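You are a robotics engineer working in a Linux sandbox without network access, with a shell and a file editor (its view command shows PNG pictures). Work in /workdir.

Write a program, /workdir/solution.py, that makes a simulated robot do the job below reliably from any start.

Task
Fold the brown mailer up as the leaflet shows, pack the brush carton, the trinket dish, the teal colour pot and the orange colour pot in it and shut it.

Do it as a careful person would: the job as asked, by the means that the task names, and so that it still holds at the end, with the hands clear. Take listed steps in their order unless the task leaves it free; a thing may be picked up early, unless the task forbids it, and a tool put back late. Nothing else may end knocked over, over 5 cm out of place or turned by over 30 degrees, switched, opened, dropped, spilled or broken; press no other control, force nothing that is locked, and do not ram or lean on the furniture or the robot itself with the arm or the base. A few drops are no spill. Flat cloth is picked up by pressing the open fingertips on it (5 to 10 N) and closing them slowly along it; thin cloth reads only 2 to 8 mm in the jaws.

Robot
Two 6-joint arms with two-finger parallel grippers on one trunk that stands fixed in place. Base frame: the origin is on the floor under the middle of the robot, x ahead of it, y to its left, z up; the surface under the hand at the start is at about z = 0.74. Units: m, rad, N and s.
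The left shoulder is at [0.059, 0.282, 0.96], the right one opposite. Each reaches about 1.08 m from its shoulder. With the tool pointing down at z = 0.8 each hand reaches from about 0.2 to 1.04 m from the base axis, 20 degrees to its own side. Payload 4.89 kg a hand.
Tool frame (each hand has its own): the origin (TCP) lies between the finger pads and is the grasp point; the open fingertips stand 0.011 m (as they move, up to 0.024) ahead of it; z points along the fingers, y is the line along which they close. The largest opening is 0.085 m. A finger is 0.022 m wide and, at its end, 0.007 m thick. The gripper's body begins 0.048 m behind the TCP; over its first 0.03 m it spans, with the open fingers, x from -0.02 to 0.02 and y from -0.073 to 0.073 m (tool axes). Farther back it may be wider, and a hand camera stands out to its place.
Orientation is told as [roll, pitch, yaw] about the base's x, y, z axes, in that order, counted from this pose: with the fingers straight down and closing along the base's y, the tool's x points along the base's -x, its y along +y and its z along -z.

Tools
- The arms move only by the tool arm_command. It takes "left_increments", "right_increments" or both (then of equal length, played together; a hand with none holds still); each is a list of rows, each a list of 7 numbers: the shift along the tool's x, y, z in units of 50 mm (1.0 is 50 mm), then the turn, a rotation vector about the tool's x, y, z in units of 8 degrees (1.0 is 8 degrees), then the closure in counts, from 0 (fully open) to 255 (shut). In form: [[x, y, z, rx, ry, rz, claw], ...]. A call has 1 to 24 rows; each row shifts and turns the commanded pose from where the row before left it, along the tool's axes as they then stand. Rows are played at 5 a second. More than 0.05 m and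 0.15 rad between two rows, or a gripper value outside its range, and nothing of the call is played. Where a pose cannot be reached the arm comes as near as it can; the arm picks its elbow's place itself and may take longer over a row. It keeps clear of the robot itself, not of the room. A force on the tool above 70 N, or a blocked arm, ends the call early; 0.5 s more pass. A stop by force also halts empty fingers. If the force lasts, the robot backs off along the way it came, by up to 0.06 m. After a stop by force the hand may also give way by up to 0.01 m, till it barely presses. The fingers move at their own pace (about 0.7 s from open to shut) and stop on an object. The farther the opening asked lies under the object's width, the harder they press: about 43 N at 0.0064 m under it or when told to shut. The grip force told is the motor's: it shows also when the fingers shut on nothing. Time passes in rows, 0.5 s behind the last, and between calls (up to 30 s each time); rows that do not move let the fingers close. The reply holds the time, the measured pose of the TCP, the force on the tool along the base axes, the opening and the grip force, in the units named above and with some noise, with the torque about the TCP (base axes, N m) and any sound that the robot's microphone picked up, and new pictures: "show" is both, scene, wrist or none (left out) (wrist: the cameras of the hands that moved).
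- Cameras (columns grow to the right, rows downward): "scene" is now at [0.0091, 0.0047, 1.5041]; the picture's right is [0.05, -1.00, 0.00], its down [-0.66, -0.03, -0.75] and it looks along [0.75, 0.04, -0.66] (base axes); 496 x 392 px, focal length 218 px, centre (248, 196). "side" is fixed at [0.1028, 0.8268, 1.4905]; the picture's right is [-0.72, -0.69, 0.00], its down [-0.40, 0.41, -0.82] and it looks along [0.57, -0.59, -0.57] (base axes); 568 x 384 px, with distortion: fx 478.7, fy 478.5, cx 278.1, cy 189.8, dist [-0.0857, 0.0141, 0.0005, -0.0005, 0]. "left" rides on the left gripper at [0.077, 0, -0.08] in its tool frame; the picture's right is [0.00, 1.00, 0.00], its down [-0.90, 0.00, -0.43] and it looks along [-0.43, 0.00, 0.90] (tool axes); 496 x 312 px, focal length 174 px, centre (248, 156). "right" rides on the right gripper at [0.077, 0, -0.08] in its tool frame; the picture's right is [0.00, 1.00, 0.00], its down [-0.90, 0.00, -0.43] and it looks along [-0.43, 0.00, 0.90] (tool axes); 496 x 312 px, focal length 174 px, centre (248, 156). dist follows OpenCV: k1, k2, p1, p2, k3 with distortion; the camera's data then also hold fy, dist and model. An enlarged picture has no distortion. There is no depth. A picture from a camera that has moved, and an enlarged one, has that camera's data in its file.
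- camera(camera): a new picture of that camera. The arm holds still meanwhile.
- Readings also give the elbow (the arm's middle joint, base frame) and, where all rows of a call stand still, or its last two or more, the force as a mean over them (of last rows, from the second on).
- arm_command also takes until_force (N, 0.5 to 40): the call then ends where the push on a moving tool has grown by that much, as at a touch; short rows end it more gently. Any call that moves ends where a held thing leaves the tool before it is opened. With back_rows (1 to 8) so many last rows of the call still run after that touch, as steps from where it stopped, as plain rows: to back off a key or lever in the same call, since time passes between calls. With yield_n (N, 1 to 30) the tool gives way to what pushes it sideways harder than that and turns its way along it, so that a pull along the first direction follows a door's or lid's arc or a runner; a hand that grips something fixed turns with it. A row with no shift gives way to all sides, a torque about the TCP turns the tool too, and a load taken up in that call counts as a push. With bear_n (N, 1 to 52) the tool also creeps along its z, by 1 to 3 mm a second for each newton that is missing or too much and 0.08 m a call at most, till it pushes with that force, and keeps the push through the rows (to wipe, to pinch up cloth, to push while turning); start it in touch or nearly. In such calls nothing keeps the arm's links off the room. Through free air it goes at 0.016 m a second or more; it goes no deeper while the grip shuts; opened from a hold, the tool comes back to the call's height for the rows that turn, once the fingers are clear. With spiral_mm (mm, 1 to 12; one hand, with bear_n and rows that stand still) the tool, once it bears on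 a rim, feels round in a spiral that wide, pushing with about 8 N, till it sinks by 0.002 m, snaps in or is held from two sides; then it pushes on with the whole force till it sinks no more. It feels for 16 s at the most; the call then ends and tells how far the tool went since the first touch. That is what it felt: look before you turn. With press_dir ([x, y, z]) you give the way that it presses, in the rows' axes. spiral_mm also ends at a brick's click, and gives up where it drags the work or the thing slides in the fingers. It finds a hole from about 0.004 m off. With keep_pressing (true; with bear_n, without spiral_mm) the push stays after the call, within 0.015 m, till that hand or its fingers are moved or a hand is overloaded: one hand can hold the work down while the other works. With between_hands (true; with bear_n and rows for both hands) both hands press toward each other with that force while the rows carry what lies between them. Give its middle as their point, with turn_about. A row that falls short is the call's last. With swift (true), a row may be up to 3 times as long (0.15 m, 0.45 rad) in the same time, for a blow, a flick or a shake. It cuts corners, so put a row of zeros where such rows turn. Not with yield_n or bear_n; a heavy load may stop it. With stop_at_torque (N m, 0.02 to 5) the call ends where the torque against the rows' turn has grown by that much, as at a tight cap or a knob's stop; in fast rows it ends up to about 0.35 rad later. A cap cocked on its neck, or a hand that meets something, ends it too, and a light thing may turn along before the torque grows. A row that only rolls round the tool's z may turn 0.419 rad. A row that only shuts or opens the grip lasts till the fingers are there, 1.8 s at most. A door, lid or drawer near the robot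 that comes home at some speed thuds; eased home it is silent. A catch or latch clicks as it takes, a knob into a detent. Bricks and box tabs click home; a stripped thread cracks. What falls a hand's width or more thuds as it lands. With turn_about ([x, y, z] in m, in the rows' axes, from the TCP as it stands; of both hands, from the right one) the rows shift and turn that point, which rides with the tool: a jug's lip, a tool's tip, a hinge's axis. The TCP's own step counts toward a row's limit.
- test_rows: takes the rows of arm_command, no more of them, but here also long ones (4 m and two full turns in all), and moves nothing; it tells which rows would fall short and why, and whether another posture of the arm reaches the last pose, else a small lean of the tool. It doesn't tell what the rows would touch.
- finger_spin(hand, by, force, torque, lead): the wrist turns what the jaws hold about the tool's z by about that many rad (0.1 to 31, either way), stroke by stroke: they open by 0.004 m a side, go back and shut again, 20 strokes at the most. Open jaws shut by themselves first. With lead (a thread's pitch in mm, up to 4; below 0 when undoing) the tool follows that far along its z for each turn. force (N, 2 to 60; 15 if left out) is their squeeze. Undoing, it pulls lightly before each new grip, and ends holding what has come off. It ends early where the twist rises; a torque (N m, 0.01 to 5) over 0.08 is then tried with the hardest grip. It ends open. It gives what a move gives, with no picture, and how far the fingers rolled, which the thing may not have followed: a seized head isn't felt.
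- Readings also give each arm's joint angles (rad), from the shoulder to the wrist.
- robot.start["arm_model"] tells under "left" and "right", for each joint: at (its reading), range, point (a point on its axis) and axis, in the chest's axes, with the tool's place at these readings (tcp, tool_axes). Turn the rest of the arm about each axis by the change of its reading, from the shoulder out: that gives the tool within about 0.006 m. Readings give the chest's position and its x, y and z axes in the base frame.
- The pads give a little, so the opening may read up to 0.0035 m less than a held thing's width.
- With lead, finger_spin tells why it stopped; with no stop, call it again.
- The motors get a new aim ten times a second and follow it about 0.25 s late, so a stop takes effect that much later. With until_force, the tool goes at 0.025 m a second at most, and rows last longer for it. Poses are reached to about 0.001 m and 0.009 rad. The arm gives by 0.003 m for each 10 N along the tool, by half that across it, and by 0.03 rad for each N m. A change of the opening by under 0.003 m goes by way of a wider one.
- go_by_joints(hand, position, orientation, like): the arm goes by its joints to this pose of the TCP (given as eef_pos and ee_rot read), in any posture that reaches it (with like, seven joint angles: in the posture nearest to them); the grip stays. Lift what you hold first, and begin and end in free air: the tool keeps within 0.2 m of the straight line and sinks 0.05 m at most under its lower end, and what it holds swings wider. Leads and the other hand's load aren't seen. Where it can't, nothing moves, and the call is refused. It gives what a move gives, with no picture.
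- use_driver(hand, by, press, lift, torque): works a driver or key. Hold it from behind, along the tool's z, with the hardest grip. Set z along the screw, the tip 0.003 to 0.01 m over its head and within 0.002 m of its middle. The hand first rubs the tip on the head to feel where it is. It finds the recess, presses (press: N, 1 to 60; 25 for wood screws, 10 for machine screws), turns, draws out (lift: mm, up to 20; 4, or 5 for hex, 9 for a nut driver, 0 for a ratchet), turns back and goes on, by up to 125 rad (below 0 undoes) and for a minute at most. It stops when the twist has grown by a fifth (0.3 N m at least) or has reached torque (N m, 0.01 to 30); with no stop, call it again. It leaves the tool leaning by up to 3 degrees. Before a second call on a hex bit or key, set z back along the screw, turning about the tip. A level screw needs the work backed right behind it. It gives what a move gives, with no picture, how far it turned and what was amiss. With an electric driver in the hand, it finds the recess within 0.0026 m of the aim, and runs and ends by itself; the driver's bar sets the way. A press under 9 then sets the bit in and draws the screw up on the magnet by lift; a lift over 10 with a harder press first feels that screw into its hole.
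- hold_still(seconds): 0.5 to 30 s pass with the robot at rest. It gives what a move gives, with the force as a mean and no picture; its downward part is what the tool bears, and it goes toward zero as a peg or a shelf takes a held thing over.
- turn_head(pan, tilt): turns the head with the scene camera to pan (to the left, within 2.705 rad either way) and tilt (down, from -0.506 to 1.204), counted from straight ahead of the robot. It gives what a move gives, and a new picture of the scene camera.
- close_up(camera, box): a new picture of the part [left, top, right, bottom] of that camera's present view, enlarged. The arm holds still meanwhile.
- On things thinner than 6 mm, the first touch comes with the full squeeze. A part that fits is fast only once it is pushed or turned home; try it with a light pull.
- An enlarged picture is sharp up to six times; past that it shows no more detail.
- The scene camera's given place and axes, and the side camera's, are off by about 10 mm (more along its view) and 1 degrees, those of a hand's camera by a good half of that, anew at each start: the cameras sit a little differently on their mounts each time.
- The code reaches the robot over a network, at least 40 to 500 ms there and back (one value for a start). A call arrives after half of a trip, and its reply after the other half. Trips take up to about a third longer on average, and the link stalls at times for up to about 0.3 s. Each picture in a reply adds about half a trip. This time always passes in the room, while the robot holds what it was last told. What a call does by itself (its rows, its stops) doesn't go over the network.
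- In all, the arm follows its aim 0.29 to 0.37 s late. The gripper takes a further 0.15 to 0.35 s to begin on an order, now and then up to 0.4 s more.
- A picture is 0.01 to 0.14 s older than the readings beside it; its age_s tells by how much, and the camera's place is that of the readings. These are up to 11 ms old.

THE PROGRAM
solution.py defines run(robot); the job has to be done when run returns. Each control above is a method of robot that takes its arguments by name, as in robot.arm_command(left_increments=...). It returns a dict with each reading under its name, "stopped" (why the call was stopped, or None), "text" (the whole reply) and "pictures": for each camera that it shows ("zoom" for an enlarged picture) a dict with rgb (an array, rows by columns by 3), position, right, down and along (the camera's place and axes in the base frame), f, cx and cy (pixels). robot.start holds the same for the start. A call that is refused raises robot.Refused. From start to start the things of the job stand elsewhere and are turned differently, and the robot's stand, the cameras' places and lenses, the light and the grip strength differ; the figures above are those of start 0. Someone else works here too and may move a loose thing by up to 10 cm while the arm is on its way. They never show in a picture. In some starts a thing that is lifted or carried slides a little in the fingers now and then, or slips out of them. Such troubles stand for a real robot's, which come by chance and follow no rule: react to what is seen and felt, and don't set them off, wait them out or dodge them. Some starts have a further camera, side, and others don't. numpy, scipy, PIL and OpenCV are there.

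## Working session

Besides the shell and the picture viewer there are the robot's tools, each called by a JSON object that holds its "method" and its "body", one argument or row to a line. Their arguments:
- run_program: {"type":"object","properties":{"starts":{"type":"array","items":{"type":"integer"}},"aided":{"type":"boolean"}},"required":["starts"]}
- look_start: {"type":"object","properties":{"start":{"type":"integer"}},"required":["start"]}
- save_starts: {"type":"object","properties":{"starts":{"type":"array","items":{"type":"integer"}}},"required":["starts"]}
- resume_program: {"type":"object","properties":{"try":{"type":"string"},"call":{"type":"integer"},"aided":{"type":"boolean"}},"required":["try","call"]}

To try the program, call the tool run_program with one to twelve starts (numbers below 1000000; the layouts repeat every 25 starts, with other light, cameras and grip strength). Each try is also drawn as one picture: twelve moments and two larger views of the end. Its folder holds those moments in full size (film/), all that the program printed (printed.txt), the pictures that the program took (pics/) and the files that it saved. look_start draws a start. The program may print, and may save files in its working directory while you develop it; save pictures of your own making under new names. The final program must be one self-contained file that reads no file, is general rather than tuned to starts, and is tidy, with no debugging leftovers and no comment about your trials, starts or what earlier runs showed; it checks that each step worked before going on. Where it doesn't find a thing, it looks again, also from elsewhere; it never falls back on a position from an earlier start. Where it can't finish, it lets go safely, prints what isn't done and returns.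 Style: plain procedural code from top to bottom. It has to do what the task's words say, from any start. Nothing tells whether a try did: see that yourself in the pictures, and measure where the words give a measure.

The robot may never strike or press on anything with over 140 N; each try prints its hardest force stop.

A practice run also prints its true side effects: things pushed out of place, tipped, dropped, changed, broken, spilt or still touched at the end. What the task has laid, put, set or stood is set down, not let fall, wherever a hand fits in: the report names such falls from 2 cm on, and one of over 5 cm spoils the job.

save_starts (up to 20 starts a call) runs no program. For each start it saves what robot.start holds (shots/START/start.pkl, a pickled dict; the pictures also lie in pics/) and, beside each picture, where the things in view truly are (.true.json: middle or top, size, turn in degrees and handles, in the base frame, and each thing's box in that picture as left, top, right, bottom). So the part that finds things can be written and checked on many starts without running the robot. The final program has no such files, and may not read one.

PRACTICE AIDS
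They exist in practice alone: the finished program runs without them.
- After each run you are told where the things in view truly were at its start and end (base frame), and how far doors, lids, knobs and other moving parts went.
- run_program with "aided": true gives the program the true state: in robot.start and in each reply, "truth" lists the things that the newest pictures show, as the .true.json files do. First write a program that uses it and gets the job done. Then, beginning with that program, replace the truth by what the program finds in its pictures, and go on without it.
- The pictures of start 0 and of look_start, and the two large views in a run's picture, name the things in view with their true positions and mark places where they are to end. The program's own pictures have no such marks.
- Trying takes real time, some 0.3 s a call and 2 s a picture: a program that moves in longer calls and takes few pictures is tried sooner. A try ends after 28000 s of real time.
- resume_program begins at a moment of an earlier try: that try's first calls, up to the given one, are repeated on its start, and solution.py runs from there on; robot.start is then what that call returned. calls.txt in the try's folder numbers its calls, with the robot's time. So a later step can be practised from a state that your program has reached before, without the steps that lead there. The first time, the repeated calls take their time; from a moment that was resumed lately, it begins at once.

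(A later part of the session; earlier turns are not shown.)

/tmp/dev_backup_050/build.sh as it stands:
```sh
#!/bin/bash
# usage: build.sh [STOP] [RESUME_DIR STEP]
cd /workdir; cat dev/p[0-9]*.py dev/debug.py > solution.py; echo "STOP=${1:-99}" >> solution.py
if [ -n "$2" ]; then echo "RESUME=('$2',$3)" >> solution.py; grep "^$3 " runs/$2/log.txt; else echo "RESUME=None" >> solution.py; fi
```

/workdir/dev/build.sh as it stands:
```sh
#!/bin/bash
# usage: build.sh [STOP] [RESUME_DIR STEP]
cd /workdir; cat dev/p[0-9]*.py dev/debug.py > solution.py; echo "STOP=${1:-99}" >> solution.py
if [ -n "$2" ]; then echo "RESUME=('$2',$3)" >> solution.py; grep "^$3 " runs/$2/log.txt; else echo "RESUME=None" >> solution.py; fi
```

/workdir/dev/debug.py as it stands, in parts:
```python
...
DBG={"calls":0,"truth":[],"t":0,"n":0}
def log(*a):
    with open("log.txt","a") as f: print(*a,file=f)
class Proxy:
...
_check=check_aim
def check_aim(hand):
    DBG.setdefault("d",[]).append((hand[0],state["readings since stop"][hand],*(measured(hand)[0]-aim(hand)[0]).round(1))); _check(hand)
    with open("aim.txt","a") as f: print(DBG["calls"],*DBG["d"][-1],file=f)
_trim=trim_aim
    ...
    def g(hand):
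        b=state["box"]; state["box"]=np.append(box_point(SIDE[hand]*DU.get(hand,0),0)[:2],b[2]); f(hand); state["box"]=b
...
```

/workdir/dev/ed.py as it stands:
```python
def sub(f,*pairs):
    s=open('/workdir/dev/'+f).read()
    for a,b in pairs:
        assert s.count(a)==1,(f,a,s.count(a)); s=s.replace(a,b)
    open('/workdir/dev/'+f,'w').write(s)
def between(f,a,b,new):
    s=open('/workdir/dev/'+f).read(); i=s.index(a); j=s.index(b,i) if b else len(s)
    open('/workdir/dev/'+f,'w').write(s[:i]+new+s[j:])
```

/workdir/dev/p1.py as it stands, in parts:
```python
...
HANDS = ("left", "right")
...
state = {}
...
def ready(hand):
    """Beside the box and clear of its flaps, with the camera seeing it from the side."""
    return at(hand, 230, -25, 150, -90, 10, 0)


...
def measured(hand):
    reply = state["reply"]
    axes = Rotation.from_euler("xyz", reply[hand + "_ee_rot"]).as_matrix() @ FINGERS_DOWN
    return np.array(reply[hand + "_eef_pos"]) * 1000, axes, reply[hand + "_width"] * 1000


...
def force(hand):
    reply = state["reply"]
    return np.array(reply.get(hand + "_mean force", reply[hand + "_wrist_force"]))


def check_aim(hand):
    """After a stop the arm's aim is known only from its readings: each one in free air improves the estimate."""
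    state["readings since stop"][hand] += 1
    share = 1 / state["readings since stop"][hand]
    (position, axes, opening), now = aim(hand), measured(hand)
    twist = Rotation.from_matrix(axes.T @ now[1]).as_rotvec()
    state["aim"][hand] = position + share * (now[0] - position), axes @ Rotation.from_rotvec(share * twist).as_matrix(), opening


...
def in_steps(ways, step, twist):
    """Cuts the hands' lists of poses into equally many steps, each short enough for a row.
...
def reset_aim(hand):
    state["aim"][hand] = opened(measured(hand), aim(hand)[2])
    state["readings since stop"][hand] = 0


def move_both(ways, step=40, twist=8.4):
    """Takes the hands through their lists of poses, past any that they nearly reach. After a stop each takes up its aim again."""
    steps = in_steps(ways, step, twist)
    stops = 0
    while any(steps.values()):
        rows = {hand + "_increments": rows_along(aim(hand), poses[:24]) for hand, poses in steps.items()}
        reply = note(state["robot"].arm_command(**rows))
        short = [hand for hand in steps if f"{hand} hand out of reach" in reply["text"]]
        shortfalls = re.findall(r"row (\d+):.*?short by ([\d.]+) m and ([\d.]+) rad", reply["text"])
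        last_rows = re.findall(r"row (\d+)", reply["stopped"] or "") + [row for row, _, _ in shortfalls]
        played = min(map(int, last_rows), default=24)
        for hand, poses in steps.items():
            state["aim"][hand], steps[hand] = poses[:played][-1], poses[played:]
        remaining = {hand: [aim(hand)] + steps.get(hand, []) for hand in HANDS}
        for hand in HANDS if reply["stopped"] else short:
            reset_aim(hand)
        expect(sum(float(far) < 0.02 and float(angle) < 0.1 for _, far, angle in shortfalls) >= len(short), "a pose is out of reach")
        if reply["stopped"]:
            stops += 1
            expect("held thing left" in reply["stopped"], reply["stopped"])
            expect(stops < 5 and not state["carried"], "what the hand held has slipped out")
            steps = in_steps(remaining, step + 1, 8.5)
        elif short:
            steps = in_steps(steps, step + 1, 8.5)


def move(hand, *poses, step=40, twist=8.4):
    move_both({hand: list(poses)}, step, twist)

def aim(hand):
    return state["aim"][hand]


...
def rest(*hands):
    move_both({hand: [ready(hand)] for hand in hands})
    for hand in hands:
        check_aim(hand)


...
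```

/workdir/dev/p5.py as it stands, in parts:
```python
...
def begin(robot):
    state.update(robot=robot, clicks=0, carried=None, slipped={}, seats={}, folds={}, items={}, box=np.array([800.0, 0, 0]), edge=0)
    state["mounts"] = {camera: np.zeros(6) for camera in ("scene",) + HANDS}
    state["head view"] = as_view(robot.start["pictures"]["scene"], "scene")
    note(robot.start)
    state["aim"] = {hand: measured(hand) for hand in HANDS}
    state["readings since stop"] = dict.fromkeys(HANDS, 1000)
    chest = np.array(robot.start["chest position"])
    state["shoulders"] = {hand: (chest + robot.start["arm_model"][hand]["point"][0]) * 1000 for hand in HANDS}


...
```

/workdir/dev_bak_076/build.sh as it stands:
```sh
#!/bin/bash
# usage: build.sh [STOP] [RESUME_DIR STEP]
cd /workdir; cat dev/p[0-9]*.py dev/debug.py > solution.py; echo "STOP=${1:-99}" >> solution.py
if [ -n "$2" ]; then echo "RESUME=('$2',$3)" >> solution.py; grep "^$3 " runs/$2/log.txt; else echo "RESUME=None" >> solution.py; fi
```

```bash
cd /workdir && for p in "076_start103 r" "067_start0 r" "076_start107 l" "076_start106 l" "076_start113 r"; do set -- $p; echo "== $p"; awk -v h=$2 '$2==h{printf "#%s n%s (%s %s %s) ", $1,$3,$4,$5,$6}' runs/$1/aim.txt; echo; done; head -c 1500 runs/077_start107/calls.txt; grep -n "trim" runs/076_start10[3467]/log.txt | head -20
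```

```text
== 076_start103 r
#121 n1000 (3.1 0.8 -1.2) #141 n1001 (4.1 0.5 -1.2) #167 n1002 (2.6 0.3 -0.2) #182 n1003 (2.0 0.3 -0.4) #193 n1004 (3.2 -0.0 -0.2) #211 n1005 (4.6 -0.5 1.0) #224 n1006 (2.0 -1.8 -2.1) #244 n1007 (2.1 1.6 -2.6) #255 n1008 (4.6 2.4 0.2) #302 n0 (-0.7 -1.1 -2.1) #313 n1 (2.4 -1.5 1.2) #327 n2 (0.4 1.5 1.4) #360 n0 (-0.6 -0.1 2.3) #391 n1 (-0.1 0.5 -0.4) #426 n2 (-1.4 0.5 -1.5) #492 n3 (-1.1 -1.1 -2.0) #508 n4 (-0.6 -0.0 -1.2) #519 n5 (-1.4 -0.6 -0.2) #538 n6 (-0.1 -1.6 0.7) #542 n7 (1.0 -1.9 0.2) #571 n0 (0.6 -0.0 -0.2) #583 n1 (1.9 -0.9 0.8) 
== 067_start0 r
#103 n1000 (0.4 -2.4 -0.4) #123 n1001 (0.8 -1.9 -1.0) #149 n1002 (-0.1 -2.8 -1.0) #164 n1003 (0.9 -2.2 -0.9) #175 n1004 (-0.5 -1.7 -0.3) #193 n1005 (1.2 -3.2 -0.8) #206 n1006 (0.2 -2.1 0.2) #226 n1007 (-0.9 -3.9 0.2) #237 n1008 (-1.2 -3.7 -0.0) #285 n0 (-0.1 -1.3 0.3) #296 n1 (0.1 1.0 -2.5) #310 n2 (0.0 1.3 -0.2) #341 n3 (0.8 0.2 1.5) #372 n4 (-0.4 -0.2 0.8) #398 n5 (0.1 -0.5 0.9) #467 n6 (-0.8 -0.7 0.7) #483 n7 (-0.3 -0.6 1.3) #503 n8 (-0.6 -0.8 -0.0) #522 n9 (-0.5 -0.4 1.5) #526 n10 (-0.5 -0.8 1.0) #554 n0 (0.8 0.2 -0.3) #566 n1 (0.4 0.9 1.3) 
== 076_start107 l
#135 n1000 (1.6 -2.6 -0.6) #155 n1001 (-0.5 -1.9 -0.2) #196 n1002 (-1.0 -2.4 -0.4) #207 n1003 (-0.3 -3.7 -1.5) #227 n1004 (0.7 -2.2 -0.5) #238 n1005 (1.2 -2.7 -3.9) #256 n1006 (1.0 -1.6 0.8) #269 n1007 (-0.7 -4.4 -0.7) #283 n1008 (-1.1 -0.7 -0.6) #333 n0 (0.2 -1.8 -0.9) #369 n0 (-0.7 -0.1 0.8) #382 n1 (-1.0 0.6 1.1) #430 n0 (-1.3 0.5 -1.3) #518 n1 (1.8 -0.6 1.2) #547 n2 (0.8 0.1 1.0) #560 n3 (0.1 -0.5 0.9) #576 n4 (0.3 0.8 0.2) #596 n5 (0.7 0.0 0.2) #615 n6 (1.3 -0.1 0.1) #619 n7 (1.1 0.3 -1.3) #648 n0 (-0.3 -0.8 -1.1) 
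== 076_start106 l
#146 n1000 (-0.6 -2.7 -0.1) #166 n1001 (0.4 -1.1 -0.0) #207 n1002 (0.6 -1.3 0.7) #218 n1003 (-1.9 -3.9 -0.4) #238 n1004 (-0.2 -1.7 -0.9) #249 n1005 (-0.5 -1.9 -0.5) #267 n1006 (-0.5 -1.7 -1.0) #280 n1007 (-1.1 -0.9 -0.8) #294 n1008 (-1.2 -2.4 -1.8) #344 n1009 (-0.4 -3.1 1.0) #378 n1010 (-2.6 -2.3 -0.2) #391 n1011 (-2.2 -0.1 2.6) #441 n0 (-0.8 0.7 0.1) #523 n1 (-0.3 -1.1 0.9) #549 n2 (0.4 -2.1 -1.9) #562 n3 (0.6 -0.1 -0.5) #578 n4 (-0.2 -0.5 -0.5) #589 n5 (0.4 -0.9 -2.8) #608 n6 (-0.4 0.2 -0.4) #612 n7 (-0.1 0.2 -0.5) #641 n0 (1.3 -0.5 -0.5) 
== 076_start113 r
#135 n1000 (0.3 2.5 -1.1) #155 n1001 (-0.5 2.9 -0.8) #181 n1002 (0.0 2.4 -0.1) #196 n1003 (0.8 2.5 -0.0) #207 n1004 (2.3 2.7 1.3) #225 n1005 (1.1 2.2 0.4) #238 n1006 (-0.2 2.7 0.7) #258 n1007 (-0.4 1.6 0.7) #269 n1008 (-0.4 0.7 -3.6) #323 n1009 (0.1 3.1 -1.9) #337 n1010 (1.5 3.4 0.4) #374 n0 (2.4 -0.8 -0.0) #394 n1 (-2.4 2.0 -1.3) #408 n2 (-1.9 0.8 -1.0) #442 n0 (-0.2 -0.3 1.1) #475 n1 (0.3 -0.8 0.8) #501 n2 (0.7 -0.4 -0.3) #567 n3 (-0.6 -0.8 -0.1) #583 n4 (0.2 0.2 0.5) #594 n5 (1.1 1.9 -0.7) #613 n6 (-0.6 -0.8 -0.1) #617 n7 (-0.3 -0.5 0.3) #645 n0 (-1.0 0.2 0.7) #657 n1 (-0.0 0.2 -3.0) 
1 2.1 s arm_command
2 2.5 s close_up
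3 3.1 s close_up
4 3.7 s close_up
5 8.5 s arm_command
6 9.9 s hold_still
7 10.3 s camera
8 14.7 s arm_command
9 16.1 s hold_still
10 16.5 s camera
11 21.8 s arm_command
12 23.1 s hold_still
13 23.6 s camera
14 26.6 s arm_command
15 28.0 s hold_still
16 28.4 s camera
17 34.0 s arm_command
18 38.0 s arm_command
19 39.4 s hold_still
20 39.8 s camera
21 43.2 s arm_command
22 44.6 s hold_still
23 45.0 s camera
24 50.2 s arm_command
25 51.6 s hold_still
26 52.0 s camera
27 55.0 s arm_command
28 56.5 s hold_still
29 56.9 s camera
30 62.5 s arm_command
31 63.7 s close_up
32 64.3 s camera
33 64.9 s camera
34 66.4 s arm_command
35 66.9 s close_up
36 67.4 s close_up
37 68.0 s close_up
38 70.1 s close_up
39 70.6 s camera
40 71.2 s camera
41 71.9 s close_up
42 72.5 s close_up
43 73.1 s close_up
44 74.6 s arm_command
45 75.0 s close_up
46 75.6 s close_up
47 76.2 s close_up
48 78.2 s close_up
49 78.8 s camera
50 79.4 s camera
51 82.6 s arm_command
52 84.1 s arm_command
53 84.5 s camera
54 86.8 s arm_command
55 88.7 s arm_command
56 90.5 s arm_command
57 91.9 s arm_command
58 93.2 s arm_command
59 93.6 s camera
60 95.5 s arm_command
61 95.9 s camera
62 98.2 s arm_command
63 100.7 s arm_command
64 102.8 s arm_command
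65 104.2 s arm_command
66 105.9 s arm_command
67 107.6 s arm_command
68 109.1 s arm_command
69 110.7 s arm_command
70 113.3 s arm_command
71 113.8 s close_up
72 114.3 s close_up
73 114.9 s close_up
74 116.9 s close_up
75 117.5 s camera
76 118.runs/076_start103/log.txt:87:   trim left [-1.5  0.2 -2.2] [-1.6  0.3 -2. ]
runs/076_start103/log.txt:88:   trim right [-2.3 -0.8  2.6] [-2.4 -1.1  2.7]
runs/076_start103/log.txt:93:   trim right [-2.9  1.1  0. ] [-3.   0.7 -0.2]
runs/076_start104/log.txt:103:   trim left [-0.   0.8  0. ] [-0.   1.1  0.1]
runs/076_start104/log.txt:104:   trim right [-0.8 -0.8  0.3] [-0.4 -0.8  0.6]
runs/076_start104/log.txt:108:   trim right [ 0.6  1.1 -2.1] [ 0.7  0.7 -2. ]
runs/076_start106/log.txt:96:   trim left [-0.9 -0.  -0.6] [-0.9  0.1 -0.8]
runs/076_start106/log.txt:97:   trim right [-1.5 -1.  -0.7] [-1.5 -1.1 -0.4]
runs/076_start106/log.txt:102:   trim right [-0.7  1.7 -0.5] [-0.9  1.8 -0.1]
runs/076_start107/log.txt:96:   trim left [-0.5 -0.5 -0.1] [ 0.6 -0.6  0. ]
runs/076_start107/log.txt:97:   trim right [-3.2 -0.   0.2] [-3.2 -0.2  0.4]
runs/076_start107/log.txt:102:   trim right [-1.2  0.4  0.7] [-1.2  0.4  0.8]
```

```bash
cd /workdir && python3 - <<'E'
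import sys; sys.path.insert(0,'dev')
from ed import *
sub('p1.py',
('''    """After a stop the arm's aim is known only from its readings: each one in free air improves the estimate."""
    state["readings since stop"][hand] += 1
    share = 1 / state["readings since stop"][hand]
''','''    """The arm's aim is known only from its readings: each one without a load improves the estimate."""
    if np.linalg.norm(force(hand)) > 2.5:
        return
    state["readings"][hand] += 1
    share = 1 / min(state["readings"][hand], 10)
'''),
('''    state["readings since stop"][hand] = 0''','''    state["readings"][hand] = 0'''),
('''        elif short:
            steps = in_steps(steps, step + 1, 8.5)
''','''        elif short:
            steps = in_steps(steps, step + 1, 8.5)
        elif not any(steps.values()):
            for hand in steps:
                check_aim(hand)
'''),
('''    move_both({hand: [ready(hand)] for hand in hands})
    for hand in hands:
        check_aim(hand)
''','''    move_both({hand: [ready(hand)] for hand in hands})
'''))
sub('p5.py',('''    state["readings since stop"] = dict.fromkeys(HANDS, 1000)''','''    state["readings"] = dict.fromkeys(HANDS, 0)'''))
sub('debug.py',('''    DBG.setdefault("d",[]).append((hand[0],state["readings since stop"][hand],*(measured(hand)[0]-aim(hand)[0]).round(1))); _check(hand)
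    with open("aim.txt","a") as f: print(DBG["calls"],*DBG["d"][-1],file=f)''',
'''    fr=[x for x in traceback.extract_stack() if x.name not in("move","move_both","set_jaws","check_aim")][-1]
    d=(hand[0],state["readings"][hand],*(measured(hand)[0]-aim(hand)[0]).round(1),*np.degrees(Rotation.from_matrix(measured(hand)[1]@aim(hand)[1].T).as_rotvec()).round(2),round(np.linalg.norm(force(hand)),1),fr.name,fr.lineno); _check(hand)
    with open("aim.txt","a") as f: print(DBG["calls"],*d,file=f)'''))
E
grep -n "trim_aim\|readings" dev/p*.py
```

```text
dev/p1.py:194:    """The arm's aim is known only from its readings: each one without a load improves the estimate."""
dev/p1.py:197:    state["readings"][hand] += 1
dev/p1.py:198:    share = 1 / min(state["readings"][hand], 10)
dev/p1.py:204:def trim_aim(hand):
dev/p1.py:205:    """Takes a free hand's place from its readings, so that the moves close by are exact."""
dev/p1.py:241:    state["readings"][hand] = 0
dev/p2.py:24:    """A new picture. A hand's camera is placed by the arm's readings, which are finer than the picture's own data."""
dev/p5.py:61:    trim_aim(hand)
dev/p5.py:227:    trim_aim("right")
dev/p5.py:244:    trim_aim("right")
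dev/p5.py:261:    state["readings"] = dict.fromkeys(HANDS, 0)
```

```bash
cd /workdir && sh dev/build.sh; echo "WATCH=('press_ridge','close_side'); DU={'left':1.5,'right':-1.0}; MAXFAIL=5" >> solution.py; python3 -c "import ast;ast.parse(open('solution.py').read())"
```

```text
(no output)
```

{"method": "run_program", "body": {
  "starts": [107,113,114,115,116,117],
  "aided": true
}}

```text
start 107: the program ran to its end; ended at 1202 s after 674 calls; force stops 1, the hardest at 70 N; side effects: none; picture: runs/078_start107/film.png
truly, at the start (base frame, m): brown mailer middle [0.838, 0.059, 0.741], turned 87.0 degrees; brush carton middle [0.745, 0.313, 0.749], turned -151.0 degrees; brown mailer inside top [0.834, 0.059, 0.742], turned 87.0 degrees; trinket dish middle [0.985, 0.229, 0.75], turned 167.0 degrees; colour pot middle [0.709, -0.234, 0.75], turned -116.0 degrees; colour pot middle [0.969, -0.379, 0.75], turned 167.0 degrees; letter d block middle [0.73, 0.455, 0.76], turned 94.0 degrees; letter a block middle [0.79, 0.455, 0.76], turned -85.0 degrees; brown mailer right lid wing middle [0.677, 0.171, 0.741], turned to 0.0 degrees (shut 90.0, open 0.0); brown mailer right back ear middle [0.763, 0.176, 0.741], turned to 0.0 degrees (shut 90.0, open 0.0); letter e block middle [0.73, 0.505, 0.76], turned -93.0 degrees; brown mailer right inner wall middle [0.847, 0.235, 0.741], turned to 0.0 degrees (shut 90.0, open 0.0); brass thumb nut middle [0.88, 0.365, 0.746], turned -90.0 degrees; brown mailer right wall top middle [0.846, 0.206, 0.741], turned to 0.0 degrees (shut 90.0, open 0.0); letter m block middle [0.79, 0.505, 0.76], turned -92.0 degrees; brown mailer right outer wall middle [0.844, 0.177, 0.741], turned to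 -0.0 degrees (shut 90.0, open 0.0)
truly, at the end (base frame, m): brown mailer middle [0.715, -0.028, 0.741], turned -88.0 degrees; brush carton middle [0.747, -0.004, 0.751], turned 91.0 degrees; brown mailer inside top [0.719, -0.028, 0.742], turned -88.0 degrees; trinket dish middle [0.703, -0.009, 0.752], turned 170.0 degrees; colour pot middle [0.738, -0.075, 0.752], turned -114.0 degrees; colour pot middle [0.696, -0.077, 0.752], turned 170.0 degrees; letter d block middle [0.73, 0.455, 0.76], turned 94.0 degrees; letter e block middle [0.73, 0.505, 0.76], turned -93.0 degrees; letter h block middle [0.73, 0.555, 0.76], turned -87.0 degrees; pouring collar middle [0.74, -0.5, 0.746], turned -90.0 degrees; letter a block middle [0.73, 0.605, 0.76], turned -94.0 degrees; plaster cup model middle [0.735, -0.595, 0.766], turned -90.0 degrees; letter a block middle [0.79, 0.455, 0.76], turned -85.0 degrees; letter m block middle [0.79, 0.505, 0.76], turned -92.0 degrees; type tray middle [0.76, 0.555, 0.745], turned -90.0 degrees; letter k block middle [0.79, 0.555, 0.76], turned -86.0 degrees
truly, parts that move: brown mailer right lid wing turns from 90 (shut) to 0 (open) degrees: 0 at the start, -0.5 to 166.6 on the way, 96.5 at the end; brown mailer right back ear turns from 90 (shut) to 0 (open) degrees: 0 at the start, -38.4 to 160.4 on the way, 89.5 at the end; brown mailer right inner wall turns from 90 (shut) to 0 (open) degrees: 0 at the start, 0 to 105.5 on the way, 85.1 at the end; brown mailer right wall top turns from 90 (shut) to 0 (open) degrees: 0 at the start, -0.1 to 101.1 on the way, 94.2 at the end; brown mailer right outer wall turns from 90 (shut) to 0 (open) degrees: -0 at the start, -0.1 to 91 on the way, 89.5 at the end; brown mailer lid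 turns from 90 (shut) to 0 (open) degrees: -0 at the start, -8.6 to 91.6 on the way, 91.6 at the end; brown mailer back wall turns from 90 (shut) to 0 (open) degrees: -0 at the start, -0 to 155 on the way, 88.1 at the end; brown mailer tuck flap turns from 90 (shut) to 0 (open) degrees: -0 at the start, -0 to 104.2 on the way, 87.2 at the end
fold_side: stopped in row 1 (left hand): the force on the tool passed its limit at 70 N (the readings are from after the stop); the commanded pose is now the measured one
The mailer is folded, packed and shut.

start 113: the program ran to its end; ended at 1040 s after 609 calls; force stops 0; side effects: none; picture: runs/078_start113/film.png
truly, at the start (base frame, m): brown mailer middle [0.889, -0.032, 0.741], turned 69.0 degrees; brush carton middle [0.787, 0.274, 0.749], turned 131.0 degrees; brown mailer inside top [0.885, -0.031, 0.742], turned 69.0 degrees; trinket dish middle [0.914, 0.277, 0.75], turned 149.0 degrees; colour pot middle [0.807, -0.336, 0.75], turned 6.0 degrees; colour pot middle [0.818, -0.268, 0.75], turned 56.0 degrees; brown mailer left inner wall middle [0.826, -0.197, 0.741], turned to 0.0 degrees (shut 90.0, open 0.0); pouring collar middle [0.69, -0.45, 0.746], turned -90.0 degrees; brown mailer left back ear middle [0.773, -0.109, 0.741], turned to 0.0 degrees (shut 90.0, open 0.0); mould key middle [0.785, -0.423, 0.748], turned -90.0 degrees; brown mailer left lid wing middle [0.696, -0.069, 0.741], turned to 0.0 degrees (shut 90.0, open 0.0); brown mailer left wall top middle [0.837, -0.17, 0.741], turned to 0.0 degrees (shut 90.0, open 0.0); brown mailer left outer wall middle [0.847, -0.143, 0.741], turned to -0.0 degrees (shut 90.0, open 0.0); mould key middle [0.84, -0.418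, 0.748], turned -90.0 degrees; plaster cup model middle [0.685, -0.545, 0.766], turned -90.0 degrees; mould key middle [0.895, -0.424, 0.748], turned -90.0 degrees
truly, at the end (base frame, m): brown mailer middle [0.663, 0.001, 0.741], turned -89.0 degrees; brush carton middle [0.697, 0.023, 0.751], turned 91.0 degrees; brown mailer inside top [0.667, 0.001, 0.742], turned -89.0 degrees; trinket dish middle [0.648, 0.02, 0.752], turned 149.0 degrees; colour pot middle [0.685, -0.048, 0.752], turned 22.0 degrees; colour pot middle [0.644, -0.048, 0.752], turned 57.0 degrees; letter d block middle [0.68, 0.505, 0.76], turned 94.0 degrees; pouring collar middle [0.69, -0.45, 0.746], turned -90.0 degrees; plaster cup model middle [0.685, -0.545, 0.766], turned -90.0 degrees; letter e block middle [0.68, 0.555, 0.76], turned -93.0 degrees; letter a block middle [0.74, 0.505, 0.76], turned -85.0 degrees; letter h block middle [0.68, 0.605, 0.76], turned -87.0 degrees; letter m block middle [0.74, 0.555, 0.76], turned -92.0 degrees; type tray middle [0.71, 0.605, 0.745], turned -90.0 degrees; letter a block middle [0.68, 0.655, 0.76], turned -94.0 degrees; foot ring middle [0.69, -0.63, 0.745], turned -90.0 degrees
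truly, parts that move: brown mailer left inner wall turns from 90 (shut) to 0 (open) degrees: 0 at the start, 0 to 105.6 on the way, 89.8 at the end; brown mailer left back ear turns from 90 (shut) to 0 (open) degrees: 0 at the start, -40.2 to 161.5 on the way, 89.5 at the end; brown mailer left lid wing turns from 90 (shut) to 0 (open) degrees: 0 at the start, -0.4 to 164.8 on the way, 94.8 at the end; brown mailer left wall top turns from 90 (shut) to 0 (open) degrees: 0 at the start, 0 to 98.9 on the way, 89.4 at the end; brown mailer left outer wall turns from 90 (shut) to 0 (open) degrees: -0 at the start, -0.2 to 92 on the way, 89.5 at the end; brown mailer lid turns from 90 (shut) to 0 (open) degrees: -0 at the start, -9 to 88 on the way, 88 at the end; brown mailer back wall turns from 90 (shut) to 0 (open) degrees: -0 at the start, -0 to 155.4 on the way, 91.4 at the end; brown mailer tuck flap turns from 90 (shut) to 0 (open) degrees: -0 at the start, -0 to 110.2 on the way, 91.3 at the end
The mailer is folded, packed and shut.

start 114: the program ran to its end; ended at 817 s after 590 calls; force stops 0; side effects: none; picture: runs/078_start114/film.png
truly, at the start (base frame, m): brown mailer middle [0.779, 0.056, 0.741], turned -125.0 degrees; brush carton middle [0.736, 0.319, 0.749], turned -109.0 degrees; brown mailer inside top [0.783, 0.054, 0.742], turned -125.0 degrees; trinket dish middle [0.903, 0.288, 0.75], turned 160.0 degrees; colour pot middle [0.731, -0.207, 0.75], turned -135.0 degrees; colour pot middle [0.925, -0.235, 0.75], turned 27.0 degrees; pouring collar middle [0.69, -0.4, 0.746], turned -90.0 degrees; mould key middle [0.785, -0.373, 0.748], turned -90.0 degrees; plaster cup model middle [0.685, -0.495, 0.766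], turned -90.0 degrees; mould key middle [0.84, -0.368, 0.748], turned -90.0 degrees; brown mailer right inner wall middle [0.677, -0.087, 0.741], turned to 0.0 degrees (shut 90.0, open 0.0); brown mailer right wall top middle [0.694, -0.064, 0.741], turned to 0.0 degrees (shut 90.0, open 0.0); mould key middle [0.895, -0.374, 0.748], turned -90.0 degrees; brown mailer right back ear middle [0.78, -0.083, 0.741], turned to 0.0 degrees (shut 90.0, open 0.0); brown mailer right outer wall middle [0.711, -0.04, 0.741], turned to 0.0 degrees (shut 90.0, open 0.0); foot ring middle [0.69, -0.58, 0.745], turned -90.0 degrees
truly, at the end (base frame, m): brown mailer middle [0.661, 0.021, 0.741], turned -89.0 degrees; brush carton middle [0.694, 0.041, 0.751], turned 91.0 degrees; brown mailer inside top [0.665, 0.021, 0.742], turned -89.0 degrees; trinket dish middle [0.647, 0.038, 0.752], turned 161.0 degrees; colour pot middle [0.683, -0.027, 0.752], turned -134.0 degrees; colour pot middle [0.64, -0.029, 0.752], turned 28.0 degrees; plaster cup model middle [0.685, -0.495, 0.766], turned -90.0 degrees; pouring collar middle [0.69, -0.4, 0.746], turned -90.0 degrees; letter d block middle [0.68, 0.555, 0.76], turned 94.0 degrees; letter e block middle [0.68, 0.605, 0.76], turned -93.0 degrees; foot ring middle [0.69, -0.58, 0.745], turned -90.0 degrees; letter a block middle [0.74, 0.555, 0.76], turned -85.0 degrees; letter h block middle [0.68, 0.655, 0.76], turned -87.0 degrees; mould key middle [0.785, -0.373, 0.748], turned -90.0 degrees; type tray middle [0.71, 0.655, 0.745], turned -90.0 degrees; letter a block middle [0.68, 0.705, 0.76], turned -94.0 degrees
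truly, parts that move: brown mailer right inner wall turns from 90 (shut) to 0 (open) degrees: 0 at the start, 0 to 96.6 on the way, 92.2 at the end; brown mailer right wall top turns from 90 (shut) to 0 (open) degrees: 0 at the start, 0 to 99.2 on the way, 87.1 at the end; brown mailer right back ear turns from 90 (shut) to 0 (open) degrees: 0 at the start, -40.5 to 165.7 on the way, 89.5 at the end; brown mailer right outer wall turns from 90 (shut) to 0 (open) degrees: 0 at the start, 0 to 91.1 on the way, 89.5 at the end; brown mailer front wall turns from 90 (shut) to 0 (open) degrees: 0 at the start, 0 to 158 on the way, 85.9 at the end; brown mailer back wall turns from 90 (shut) to 0 (open) degrees: -0 at the start, -0 to 155.5 on the way, 91.4 at the end; brown mailer right front ear turns from 90 (shut) to 0 (open) degrees: -0 at the start, -49.2 to 163.9 on the way, 89.5 at the end; brown mailer left outer wall turns from 90 (shut) to 0 (open) degrees: -0 at the start, -0.2 to 91.5 on the way, 89.5 at the end
The mailer is folded, packed and shut.

start 115: the program ran to its end; ended at 874 s after 582 calls; force stops 0; side effects: none; picture: runs/078_start115/film.png
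truly, at the start (base frame, m): brown mailer middle [0.729, -0.059, 0.741], turned -64.0 degrees; brush carton middle [0.679, 0.327, 0.749], turned 105.0 degrees; brown mailer inside top [0.732, -0.057, 0.742], turned -64.0 degrees; trinket dish middle [0.867, 0.157, 0.75], turned -127.0 degrees; colour pot middle [0.88, -0.356, 0.75], turned 83.0 degrees; colour pot middle [0.701, -0.344, 0.75], turned 170.0 degrees; pouring collar middle [0.69, -0.5, 0.746], turned -90.0 degrees; mould key middle [0.785, -0.473, 0.748], turned -90.0 degrees; brown mailer left inner wall middle [0.651, 0.099, 0.741], turned to 0.0 degrees (shut 90.0, open 0.0); mould key middle [0.84, -0.468, 0.748], turned -90.0 degrees; brown mailer left wall top middle [0.663, 0.073, 0.741], turned to 0.0 degrees (shut 90.0, open 0.0); brown mailer left front ear middle [0.606, 0.006, 0.741], turned to -0.0 degrees (shut 90.0, open 0.0); plaster cup model middle [0.685, -0.595, 0.766], turned -90.0 degrees; brown mailer right front ear middle [0.706, -0.196, 0.741], turned to -0.0 degrees (shut 90.0, open 0.0); brown mailer left outer wall middle [0.677, 0.047, 0.741], turned to 0.0 degrees (shut 90.0, open 0.0); brown mailer right inner wall middle [0.807, -0.217, 0.741], turned to -0.0 degrees (shut 90.0, open 0.0)
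truly, at the end (base frame, m): brown mailer middle [0.666, -0.029, 0.741], turned -89.0 degrees; brush carton middle [0.699, -0.011, 0.751], turned 90.0 degrees; brown mailer inside top [0.67, -0.029, 0.742], turned -89.0 degrees; trinket dish middle [0.652, -0.013, 0.752], turned -128.0 degrees; colour pot middle [0.687, -0.08, 0.752], turned 79.0 degrees; colour pot middle [0.643, -0.08, 0.752], turned 169.0 degrees; letter d block middle [0.68, 0.455, 0.76], turned 94.0 degrees; letter e block middle [0.68, 0.505, 0.76], turned -93.0 degrees; pouring collar middle [0.69, -0.5, 0.746], turned -90.0 degrees; letter h block middle [0.68, 0.555, 0.76], turned -87.0 degrees; letter a block middle [0.74, 0.455, 0.76], turned -85.0 degrees; plaster cup model middle [0.685, -0.595, 0.766], turned -90.0 degrees; letter m block middle [0.74, 0.505, 0.76], turned -92.0 degrees; type tray middle [0.71, 0.555, 0.745], turned -90.0 degrees; letter k block middle [0.74, 0.555, 0.76], turned -86.0 degrees; mould key middle [0.785, -0.473, 0.748], turned -90.0 degrees
truly, parts that move: brown mailer left inner wall turns from 90 (shut) to 0 (open) degrees: 0 at the start, 0 to 105.7 on the way, 91.5 at the end; brown mailer left wall top turns from 90 (shut) to 0 (open) degrees: 0 at the start, 0 to 100 on the way, 87.7 at the end; brown mailer left front ear turns from 90 (shut) to 0 (open) degrees: -0 at the start, -44.9 to 166.4 on the way, 89.5 at the end; brown mailer right front ear turns from 90 (shut) to 0 (open) degrees: -0 at the start, -44.9 to 166.3 on the way, 89.5 at the end; brown mailer left outer wall turns from 90 (shut) to 0 (open) degrees: 0 at the start, -0.2 to 91.4 on the way, 89.5 at the end; brown mailer right inner wall turns from 90 (shut) to 0 (open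) degrees: -0 at the start, -0 to 101 on the way, 91.4 at the end; brown mailer front wall turns from 90 (shut) to 0 (open) degrees: -0 at the start, -0 to 156.9 on the way, 85.9 at the end; brown mailer back wall turns from 90 (shut) to 0 (open) degrees: -0 at the start, -0 to 155.7 on the way, 86.9 at the end
The mailer is folded, packed and shut.

start 116: the program ran to its end; ended at 906 s after 558 calls; force stops 0; side effects: none; picture: runs/078_start116/film.png
truly, at the start (base frame, m): brown mailer middle [0.704, -0.083, 0.741], turned -89.0 degrees; brush carton middle [0.694, 0.261, 0.749], turned -156.0 degrees; brown mailer inside top [0.708, -0.083, 0.742], turned -89.0 degrees; trinket dish middle [0.912, 0.157, 0.75], turned 25.0 degrees; colour pot middle [0.976, -0.249, 0.75], turned -16.0 degrees; colour pot middle [0.851, -0.302, 0.75], turned 145.0 degrees; brown mailer left inner wall middle [0.701, 0.093, 0.741], turned to 0.0 degrees (shut 90.0, open 0.0); brown mailer left front ear middle [0.62, 0.028, 0.741], turned to -0.0 degrees (shut 90.0, open 0.0); brown mailer left wall top middle [0.701, 0.064, 0.741], turned to 0.0 degrees (shut 90.0, open 0.0); brown mailer right inner wall middle [0.707, -0.259, 0.741], turned to 0.0 degrees (shut 90.0, open 0.0); brown mailer right wall top middle [0.707, -0.23, 0.741], turned to 0.0 degrees (shut 90.0, open 0.0); brown mailer left outer wall middle [0.702, 0.035, 0.741], turned to -0.0 degrees (shut 90.0, open 0.0); brown mailer right front ear middle [0.625, -0.198, 0.741], turned to -0.0 degrees (shut 90.0, open 0.0); brown mailer right outer wall middle [0.706, -0.201, 0.741], turned to 0.0 degrees (shut 90.0, open 0.0); letter d block middle [0.68, 0.405, 0.76],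 turned 94.0 degrees; brown mailer left back ear middle [0.783, 0.031, 0.741], turned to 0.0 degrees (shut 90.0, open 0.0)
truly, at the end (base frame, m): brown mailer middle [0.663, -0.038, 0.741], turned -88.0 degrees; brush carton middle [0.694, -0.018, 0.751], turned 92.0 degrees; brown mailer inside top [0.667, -0.038, 0.742], turned -88.0 degrees; trinket dish middle [0.652, -0.021, 0.752], turned 26.0 degrees; colour pot middle [0.686, -0.086, 0.752], turned -13.0 degrees; colour pot middle [0.644, -0.087, 0.752], turned 149.0 degrees; letter d block middle [0.68, 0.405, 0.76], turned 94.0 degrees; letter e block middle [0.68, 0.455, 0.76], turned -93.0 degrees; letter h block middle [0.68, 0.505, 0.76], turned -87.0 degrees; letter a block middle [0.68, 0.555, 0.76], turned -94.0 degrees; type tray middle [0.71, 0.505, 0.745], turned -90.0 degrees; pouring collar middle [0.69, -0.55, 0.746], turned -90.0 degrees; letter a block middle [0.74, 0.405, 0.76], turned -85.0 degrees; letter m block middle [0.74, 0.455, 0.76], turned -92.0 degrees; letter k block middle [0.74, 0.505, 0.76], turned -86.0 degrees; letter d block middle [0.74, 0.555, 0.76], turned 87.0 degrees
truly, parts that move: brown mailer left inner wall turns from 90 (shut) to 0 (open) degrees: 0 at the start, 0 to 94.2 on the way, 91.5 at the end; brown mailer left front ear turns from 90 (shut) to 0 (open) degrees: -0 at the start, -46.9 to 165.5 on the way, 89.5 at the end; brown mailer left wall top turns from 90 (shut) to 0 (open) degrees: 0 at the start, 0 to 101.2 on the way, 87.8 at the end; brown mailer right inner wall turns from 90 (shut) to 0 (open) degrees: 0 at the start, 0 to 106.1 on the way, 91.2 at the end; brown mailer right wall top turns from 90 (shut) to 0 (open) degrees: 0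 at the start, 0 to 101.3 on the way, 88 at the end; brown mailer left outer wall turns from 90 (shut) to 0 (open) degrees: -0 at the start, -0.2 to 91.3 on the way, 89.5 at the end; brown mailer right front ear turns from 90 (shut) to 0 (open) degrees: -0 at the start, -46.9 to 164.8 on the way, 89.5 at the end; brown mailer right outer wall turns from 90 (shut) to 0 (open) degrees: 0 at the start, -0.1 to 90.9 on the way, 89.5 at the end
The mailer is folded, packed and shut.

start 117: the program ran to its end; ended at 1063 s after 607 calls; force stops 0; side effects: none; picture: runs/078_start117/film.png
truly, at the start (base frame, m): brown mailer middle [0.787, -0.039, 0.741], turned -58.0 degrees; brush carton middle [0.737, 0.28, 0.749], turned 47.0 degrees; brown mailer inside top [0.791, -0.037, 0.742], turned -58.0 degrees; trinket dish middle [0.874, 0.232, 0.75], turned 171.0 degrees; colour pot middle [0.82, -0.278, 0.75], turned -50.0 degrees; colour pot middle [0.684, -0.228, 0.75], turned -68.0 degrees; brown mailer left inner wall middle [0.694, 0.111, 0.741], turned to 0.0 degrees (shut 90.0, open 0.0); brown mailer front wall middle [0.717, -0.082, 0.741], turned to 0.0 degrees (shut 90.0, open 0.0); brown mailer left wall top middle [0.71, 0.087, 0.741], turned to 0.0 degrees (shut 90.0, open 0.0); brown mailer right front ear middle [0.778, -0.178, 0.741], turned to -0.0 degrees (shut 90.0, open 0.0); brown mailer left front ear middle [0.658, 0.014, 0.741], turned to -0.0 degrees (shut 90.0, open 0.0); brown mailer left outer wall middle [0.725, 0.062, 0.741], turned to -0.0 degrees (shut 90.0, open 0.0); brown mailer left back ear middle [0.797, 0.1, 0.741], turned to 0.0 degrees (shut 90.0, open 0.0); brass thumb nut middle [0.83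, 0.415, 0.746], turned -90.0 degrees; letter d block middle [0.68, 0.505, 0.76], turned 94.0 degrees; brown mailer left lid wing middle [0.875, 0.137, 0.741], turned to 0.0 degrees (shut 90.0, open 0.0)
truly, at the end (base frame, m): brown mailer middle [0.667, 0.0, 0.741], turned -88.0 degrees; brush carton middle [0.7, 0.02, 0.751], turned -88.0 degrees; brown mailer inside top [0.671, 0.0, 0.742], turned -88.0 degrees; trinket dish middle [0.655, 0.016, 0.752], turned 174.0 degrees; colour pot middle [0.688, -0.048, 0.752], turned -48.0 degrees; colour pot middle [0.648, -0.05, 0.752], turned -64.0 degrees; letter d block middle [0.68, 0.505, 0.76], turned 94.0 degrees; pouring collar middle [0.69, -0.45, 0.746], turned -90.0 degrees; plaster cup model middle [0.685, -0.545, 0.766], turned -90.0 degrees; letter e block middle [0.68, 0.555, 0.76], turned -93.0 degrees; letter a block middle [0.74, 0.505, 0.76], turned -85.0 degrees; letter h block middle [0.68, 0.605, 0.76], turned -87.0 degrees; letter m block middle [0.74, 0.555, 0.76], turned -92.0 degrees; type tray middle [0.71, 0.605, 0.745], turned -90.0 degrees; foot ring middle [0.69, -0.63, 0.745], turned -90.0 degrees; letter a block middle [0.68, 0.655, 0.76], turned -94.0 degrees
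truly, parts that move: brown mailer left inner wall turns from 90 (shut) to 0 (open) degrees: 0 at the start, 0 to 102.7 on the way, 91.5 at the end; brown mailer front wall turns from 90 (shut) to 0 (open) degrees: 0 at the start, 0 to 157.6 on the way, 87.5 at the end; brown mailer left wall top turns from 90 (shut) to 0 (open) degrees: 0 at the start, 0 to 97 on the way, 87.7 at the end; brown mailer right front ear turns from 90 (shut) to 0 (open) degrees: -0 at the start, -47.7 to 166.2 on the way, 89.5 at the end; brown mailer left front ear turns from 90 (shut) to 0 (open) degrees: -0 at the start, -47.7 to 165.9 on the way, 89.5 at the end; brown mailer left outer wall turns from 90 (shut) to 0 (open) degrees: -0 at the start, -0.2 to 91.4 on the way, 89.5 at the end; brown mailer left back ear turns from 90 (shut) to 0 (open) degrees: 0 at the start, -39.6 to 161.4 on the way, 89.5 at the end; brown mailer left lid wing turns from 90 (shut) to 0 (open) degrees: 0 at the start, 0 to 164.1 on the way, 95 at the end
The mailer is folded, packed and shut.
```

```bash
cd /workdir; python3 - <<'E'
import re,numpy as np,glob
for r in sorted(glob.glob('runs/078_*')):
    L=open(r+'/log.txt').read().split('\n'); out=[]
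    for l in L:
        if re.match(r'[89] fold_side',l): out.append('\n   '+l.split()[1][11:16])
        if l.startswith('    ') and re.search(r'press_r|close_s',l):
            a=dict(re.findall(r'(\w+)=(\S+)',l)); g=lambda *k:next((a[x] for x in k if x in a),'-')
            f=re.search(r'f\[(.*?)\]',l).group(1).split(); d=re.search(r'd\[(.*?)\]',l).group(1).split()
            out.append(f"{d[1]}|{float(f[2]):.0f}N "+'/'.join([g('low','row'),g('lwt','rwt'),g('liw','riw')])+' ')
        if 'XX' in l or ('click' in l): out.append('<'+' '.join(l.split()[1:4])+'> ')
    print(r[5:],''.join(out))
E
awk '/^8 fold_side/,/^9 fold_side/' runs/078_start107/log.txt | cut -c1-190 | head -24
```

```text
078_start107 
   left'-0.1|2N 92/10/37 -0.7|16N 92/66/24 -0.5|25N 90/87/23 0.5|-0N 52/53/23 0.6|1N 52/53/23 -0.9|0N 88/54/24 0.1|1N 90/100/55 <#321 lock_side:1289 heard:> 
   right-1.|2N 91/12/41 0.5|20N 90/71/22 1.1|23N 88/93/17 -0.4|1N -/55/20 0.3|-1N 51/55/20 -1.4|0N 89/55/22 0.|1N 90/100/51 <#379 stopped in> 
   right-0.5|0N 90/86/93 <#419 press_ridge:1251 heard:> -1.1|18N 90/88/92 1.1|22N 90/92/89 -0.9|0N -/94/- 1.|0N 90/94/86 -0.7|0N 90/94/86 -0.6|1N 90/93/86 
078_start113 
   left'0.5|1N 92/8/33 0.|21N 91/70/23 -2.|26N 91/82/23 0.1|0N 51/51/23 -0.5|0N 51/51/23 0.7|2N 86/55/24 0.2|0N 90/99/56 <#321 lock_side:1289 heard:> 
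   right-0.9|2N 91/12/43 -0.2|21N 91/71/23 0.6|22N 88/96/23 -0.9|0N -/56/23 0.|0N 51/56/23 -0.7|-0N 89/56/23 0.|1N 89/99/53 <#382 squeeze_side:1278 heard:> 
078_start114 
   left'1.6|2N 91/9/35 -0.8|19N 92/68/23 -1.2|25N 90/84/23 -0.2|1N 51/50/23 1.4|0N 51/50/23 -0.8|1N 88/52/24 -0.1|1N 90/98/57 <#294 lock_side:1289 heard:> 
   right-0.8|2N 91/13/40 0.7|21N 90/71/22 1.7|22N 88/95/20 0.4|0N -/55/21 1.|-0N 51/55/21 -0.2|0N 90/55/22 -0.7|1N 90/99/52 <#355 squeeze_side:1278 heard:> 
078_start115 
   left'0.1|2N 91/11/37 -0.7|21N 90/70/22 -2.7|25N 89/88/22 -0.3|0N 50/52/22 -0.2|1N 50/52/22 -0.|0N 87/54/23 -0.4|0N 90/100/54 <#282 squeeze_side:1278 heard:> 
   right-0.9|2N 91/12/40 -0.3|23N 89/74/22 0.4|25N 87/94/17 0.2|1N -/54/20 -0.7|0N 50/54/20 -0.1|1N 89/54/22 -0.9|3N 90/101/52 <#347 squeeze_side:1278 heard:> 
078_start116 
   left'0.6|3N 91/10/38 -0.9|21N 91/70/23 -1.8|24N 89/90/23 -0.3|-1N 51/53/23 0.4|0N 51/53/23 -0.3|-1N 87/54/24 -1.1|1N 90/100/53 <#254 squeeze_side:1278 heard:> 
   right-0.6|2N 91/12/41 -0.2|21N 89/73/22 0.1|24N 86/93/16 0.5|-0N -/54/20 -0.3|-0N 50/54/20 -0.2|0N 90/54/22 0.|2N 89/100/51 <#320 squeeze_side:1278 heard:> 
078_start117 
   left'0.6|1N 91/8/35 -0.1|20N 91/67/24 -1.4|28N 90/82/25 0.5|-0N 51/48/23 -1.9|0N 51/48/23 0.6|1N 86/54/25 0.|1N 89/96/59 <#314 squeeze_side:1278 heard:> 
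   right0.1|1N 92/12/42 0.5|21N 90/71/22 1.1|24N 89/92/19 -0.1|0N -/55/20 0.7|0N 51/55/20 -0.6|-0N 89/55/22 -0.1|1N 90/97/56 <#386 lock_side:1289 heard:> 
8 fold_side('left',) #261 t459
  o29 #268 make_room s0.97 [710.4 -28.3   1.6] e[ 0.4  0.7 -0.4]
  o30 #272 get_set s0.98 [710.  -28.3   1.7] e[0.3 0.3 0. ] low=1/0
  o31 #276 approach s0.88 [710.1 -28.5   1.8] e[0.2 0.1 0.2]
  o32 #286 crease_side s0.76 [711.3 -28.9   1.6] e[ 0.4 -0.1  0. ] liw=14
    press_r:1250 #294 d[ 0.1 -0.1  0.3] f[-0.2  2.1  2.1] w0.1/h62.3 lwt=10 liw=37 low=92 fw=85 lfe=108 bw=83 lbe=103 lw=1
    press_r:1251 #296 d[ 0.8 -0.7  8.7] f[-4.8  0.5 15.5] w0.1/h56.8 lwt=66 liw=24 low=92 lfe=109 fw=84 lbe=105 bw=83 lw=1
    press_r:1252 #298 d[ 1.2 -0.5 11.8] f[-3.3 -1.2 25.3] w0.1/h55.8 lwt=87 liw=23 low=90 lfe=92 fw=84 lbe=92 bw=84 lw=1
    press_r:1257 #304 d[ 0.7  0.5 -1.3] f[ 0.   0.2 -0.2] w0.1/h88.5 fw=85 bw=85 liw=23 lwt=53 lw=1 lid=1 low=52
    close_s:1267 #306 d[0.1 0.6 0.5] f[0.3 0.6 0.7] w37.9/h53.4 lwt=53 liw=23 fw=85 bw=85 low=52 lfe=91 lbe=91
    close_s:1268 #308 d[-0.4 -0.9 -0.5] f[0.  0.5 0. ] w37.9/h55.3 lwt=54 liw=24 low=88 lfe=91 lbe=91 fw=85 bw=85 lw=1
    close_s:1269 #310 d[0.  0.1 0.1] f[ 0.  -0.5  1. ] w23.7/h20.1 lwt=100 liw=55 low=90 lfe=90 lbe=90 fw=86 bw=86
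   !! #321 lock_side:1289  heard: click, click
  o33 #328 fold_side s0.84 [710.6 -28.4   1.5] e[-0.   0.3  0. ] low=90/90 bw=88 lid=-3
9 fold_side('right',) #328 t580
```

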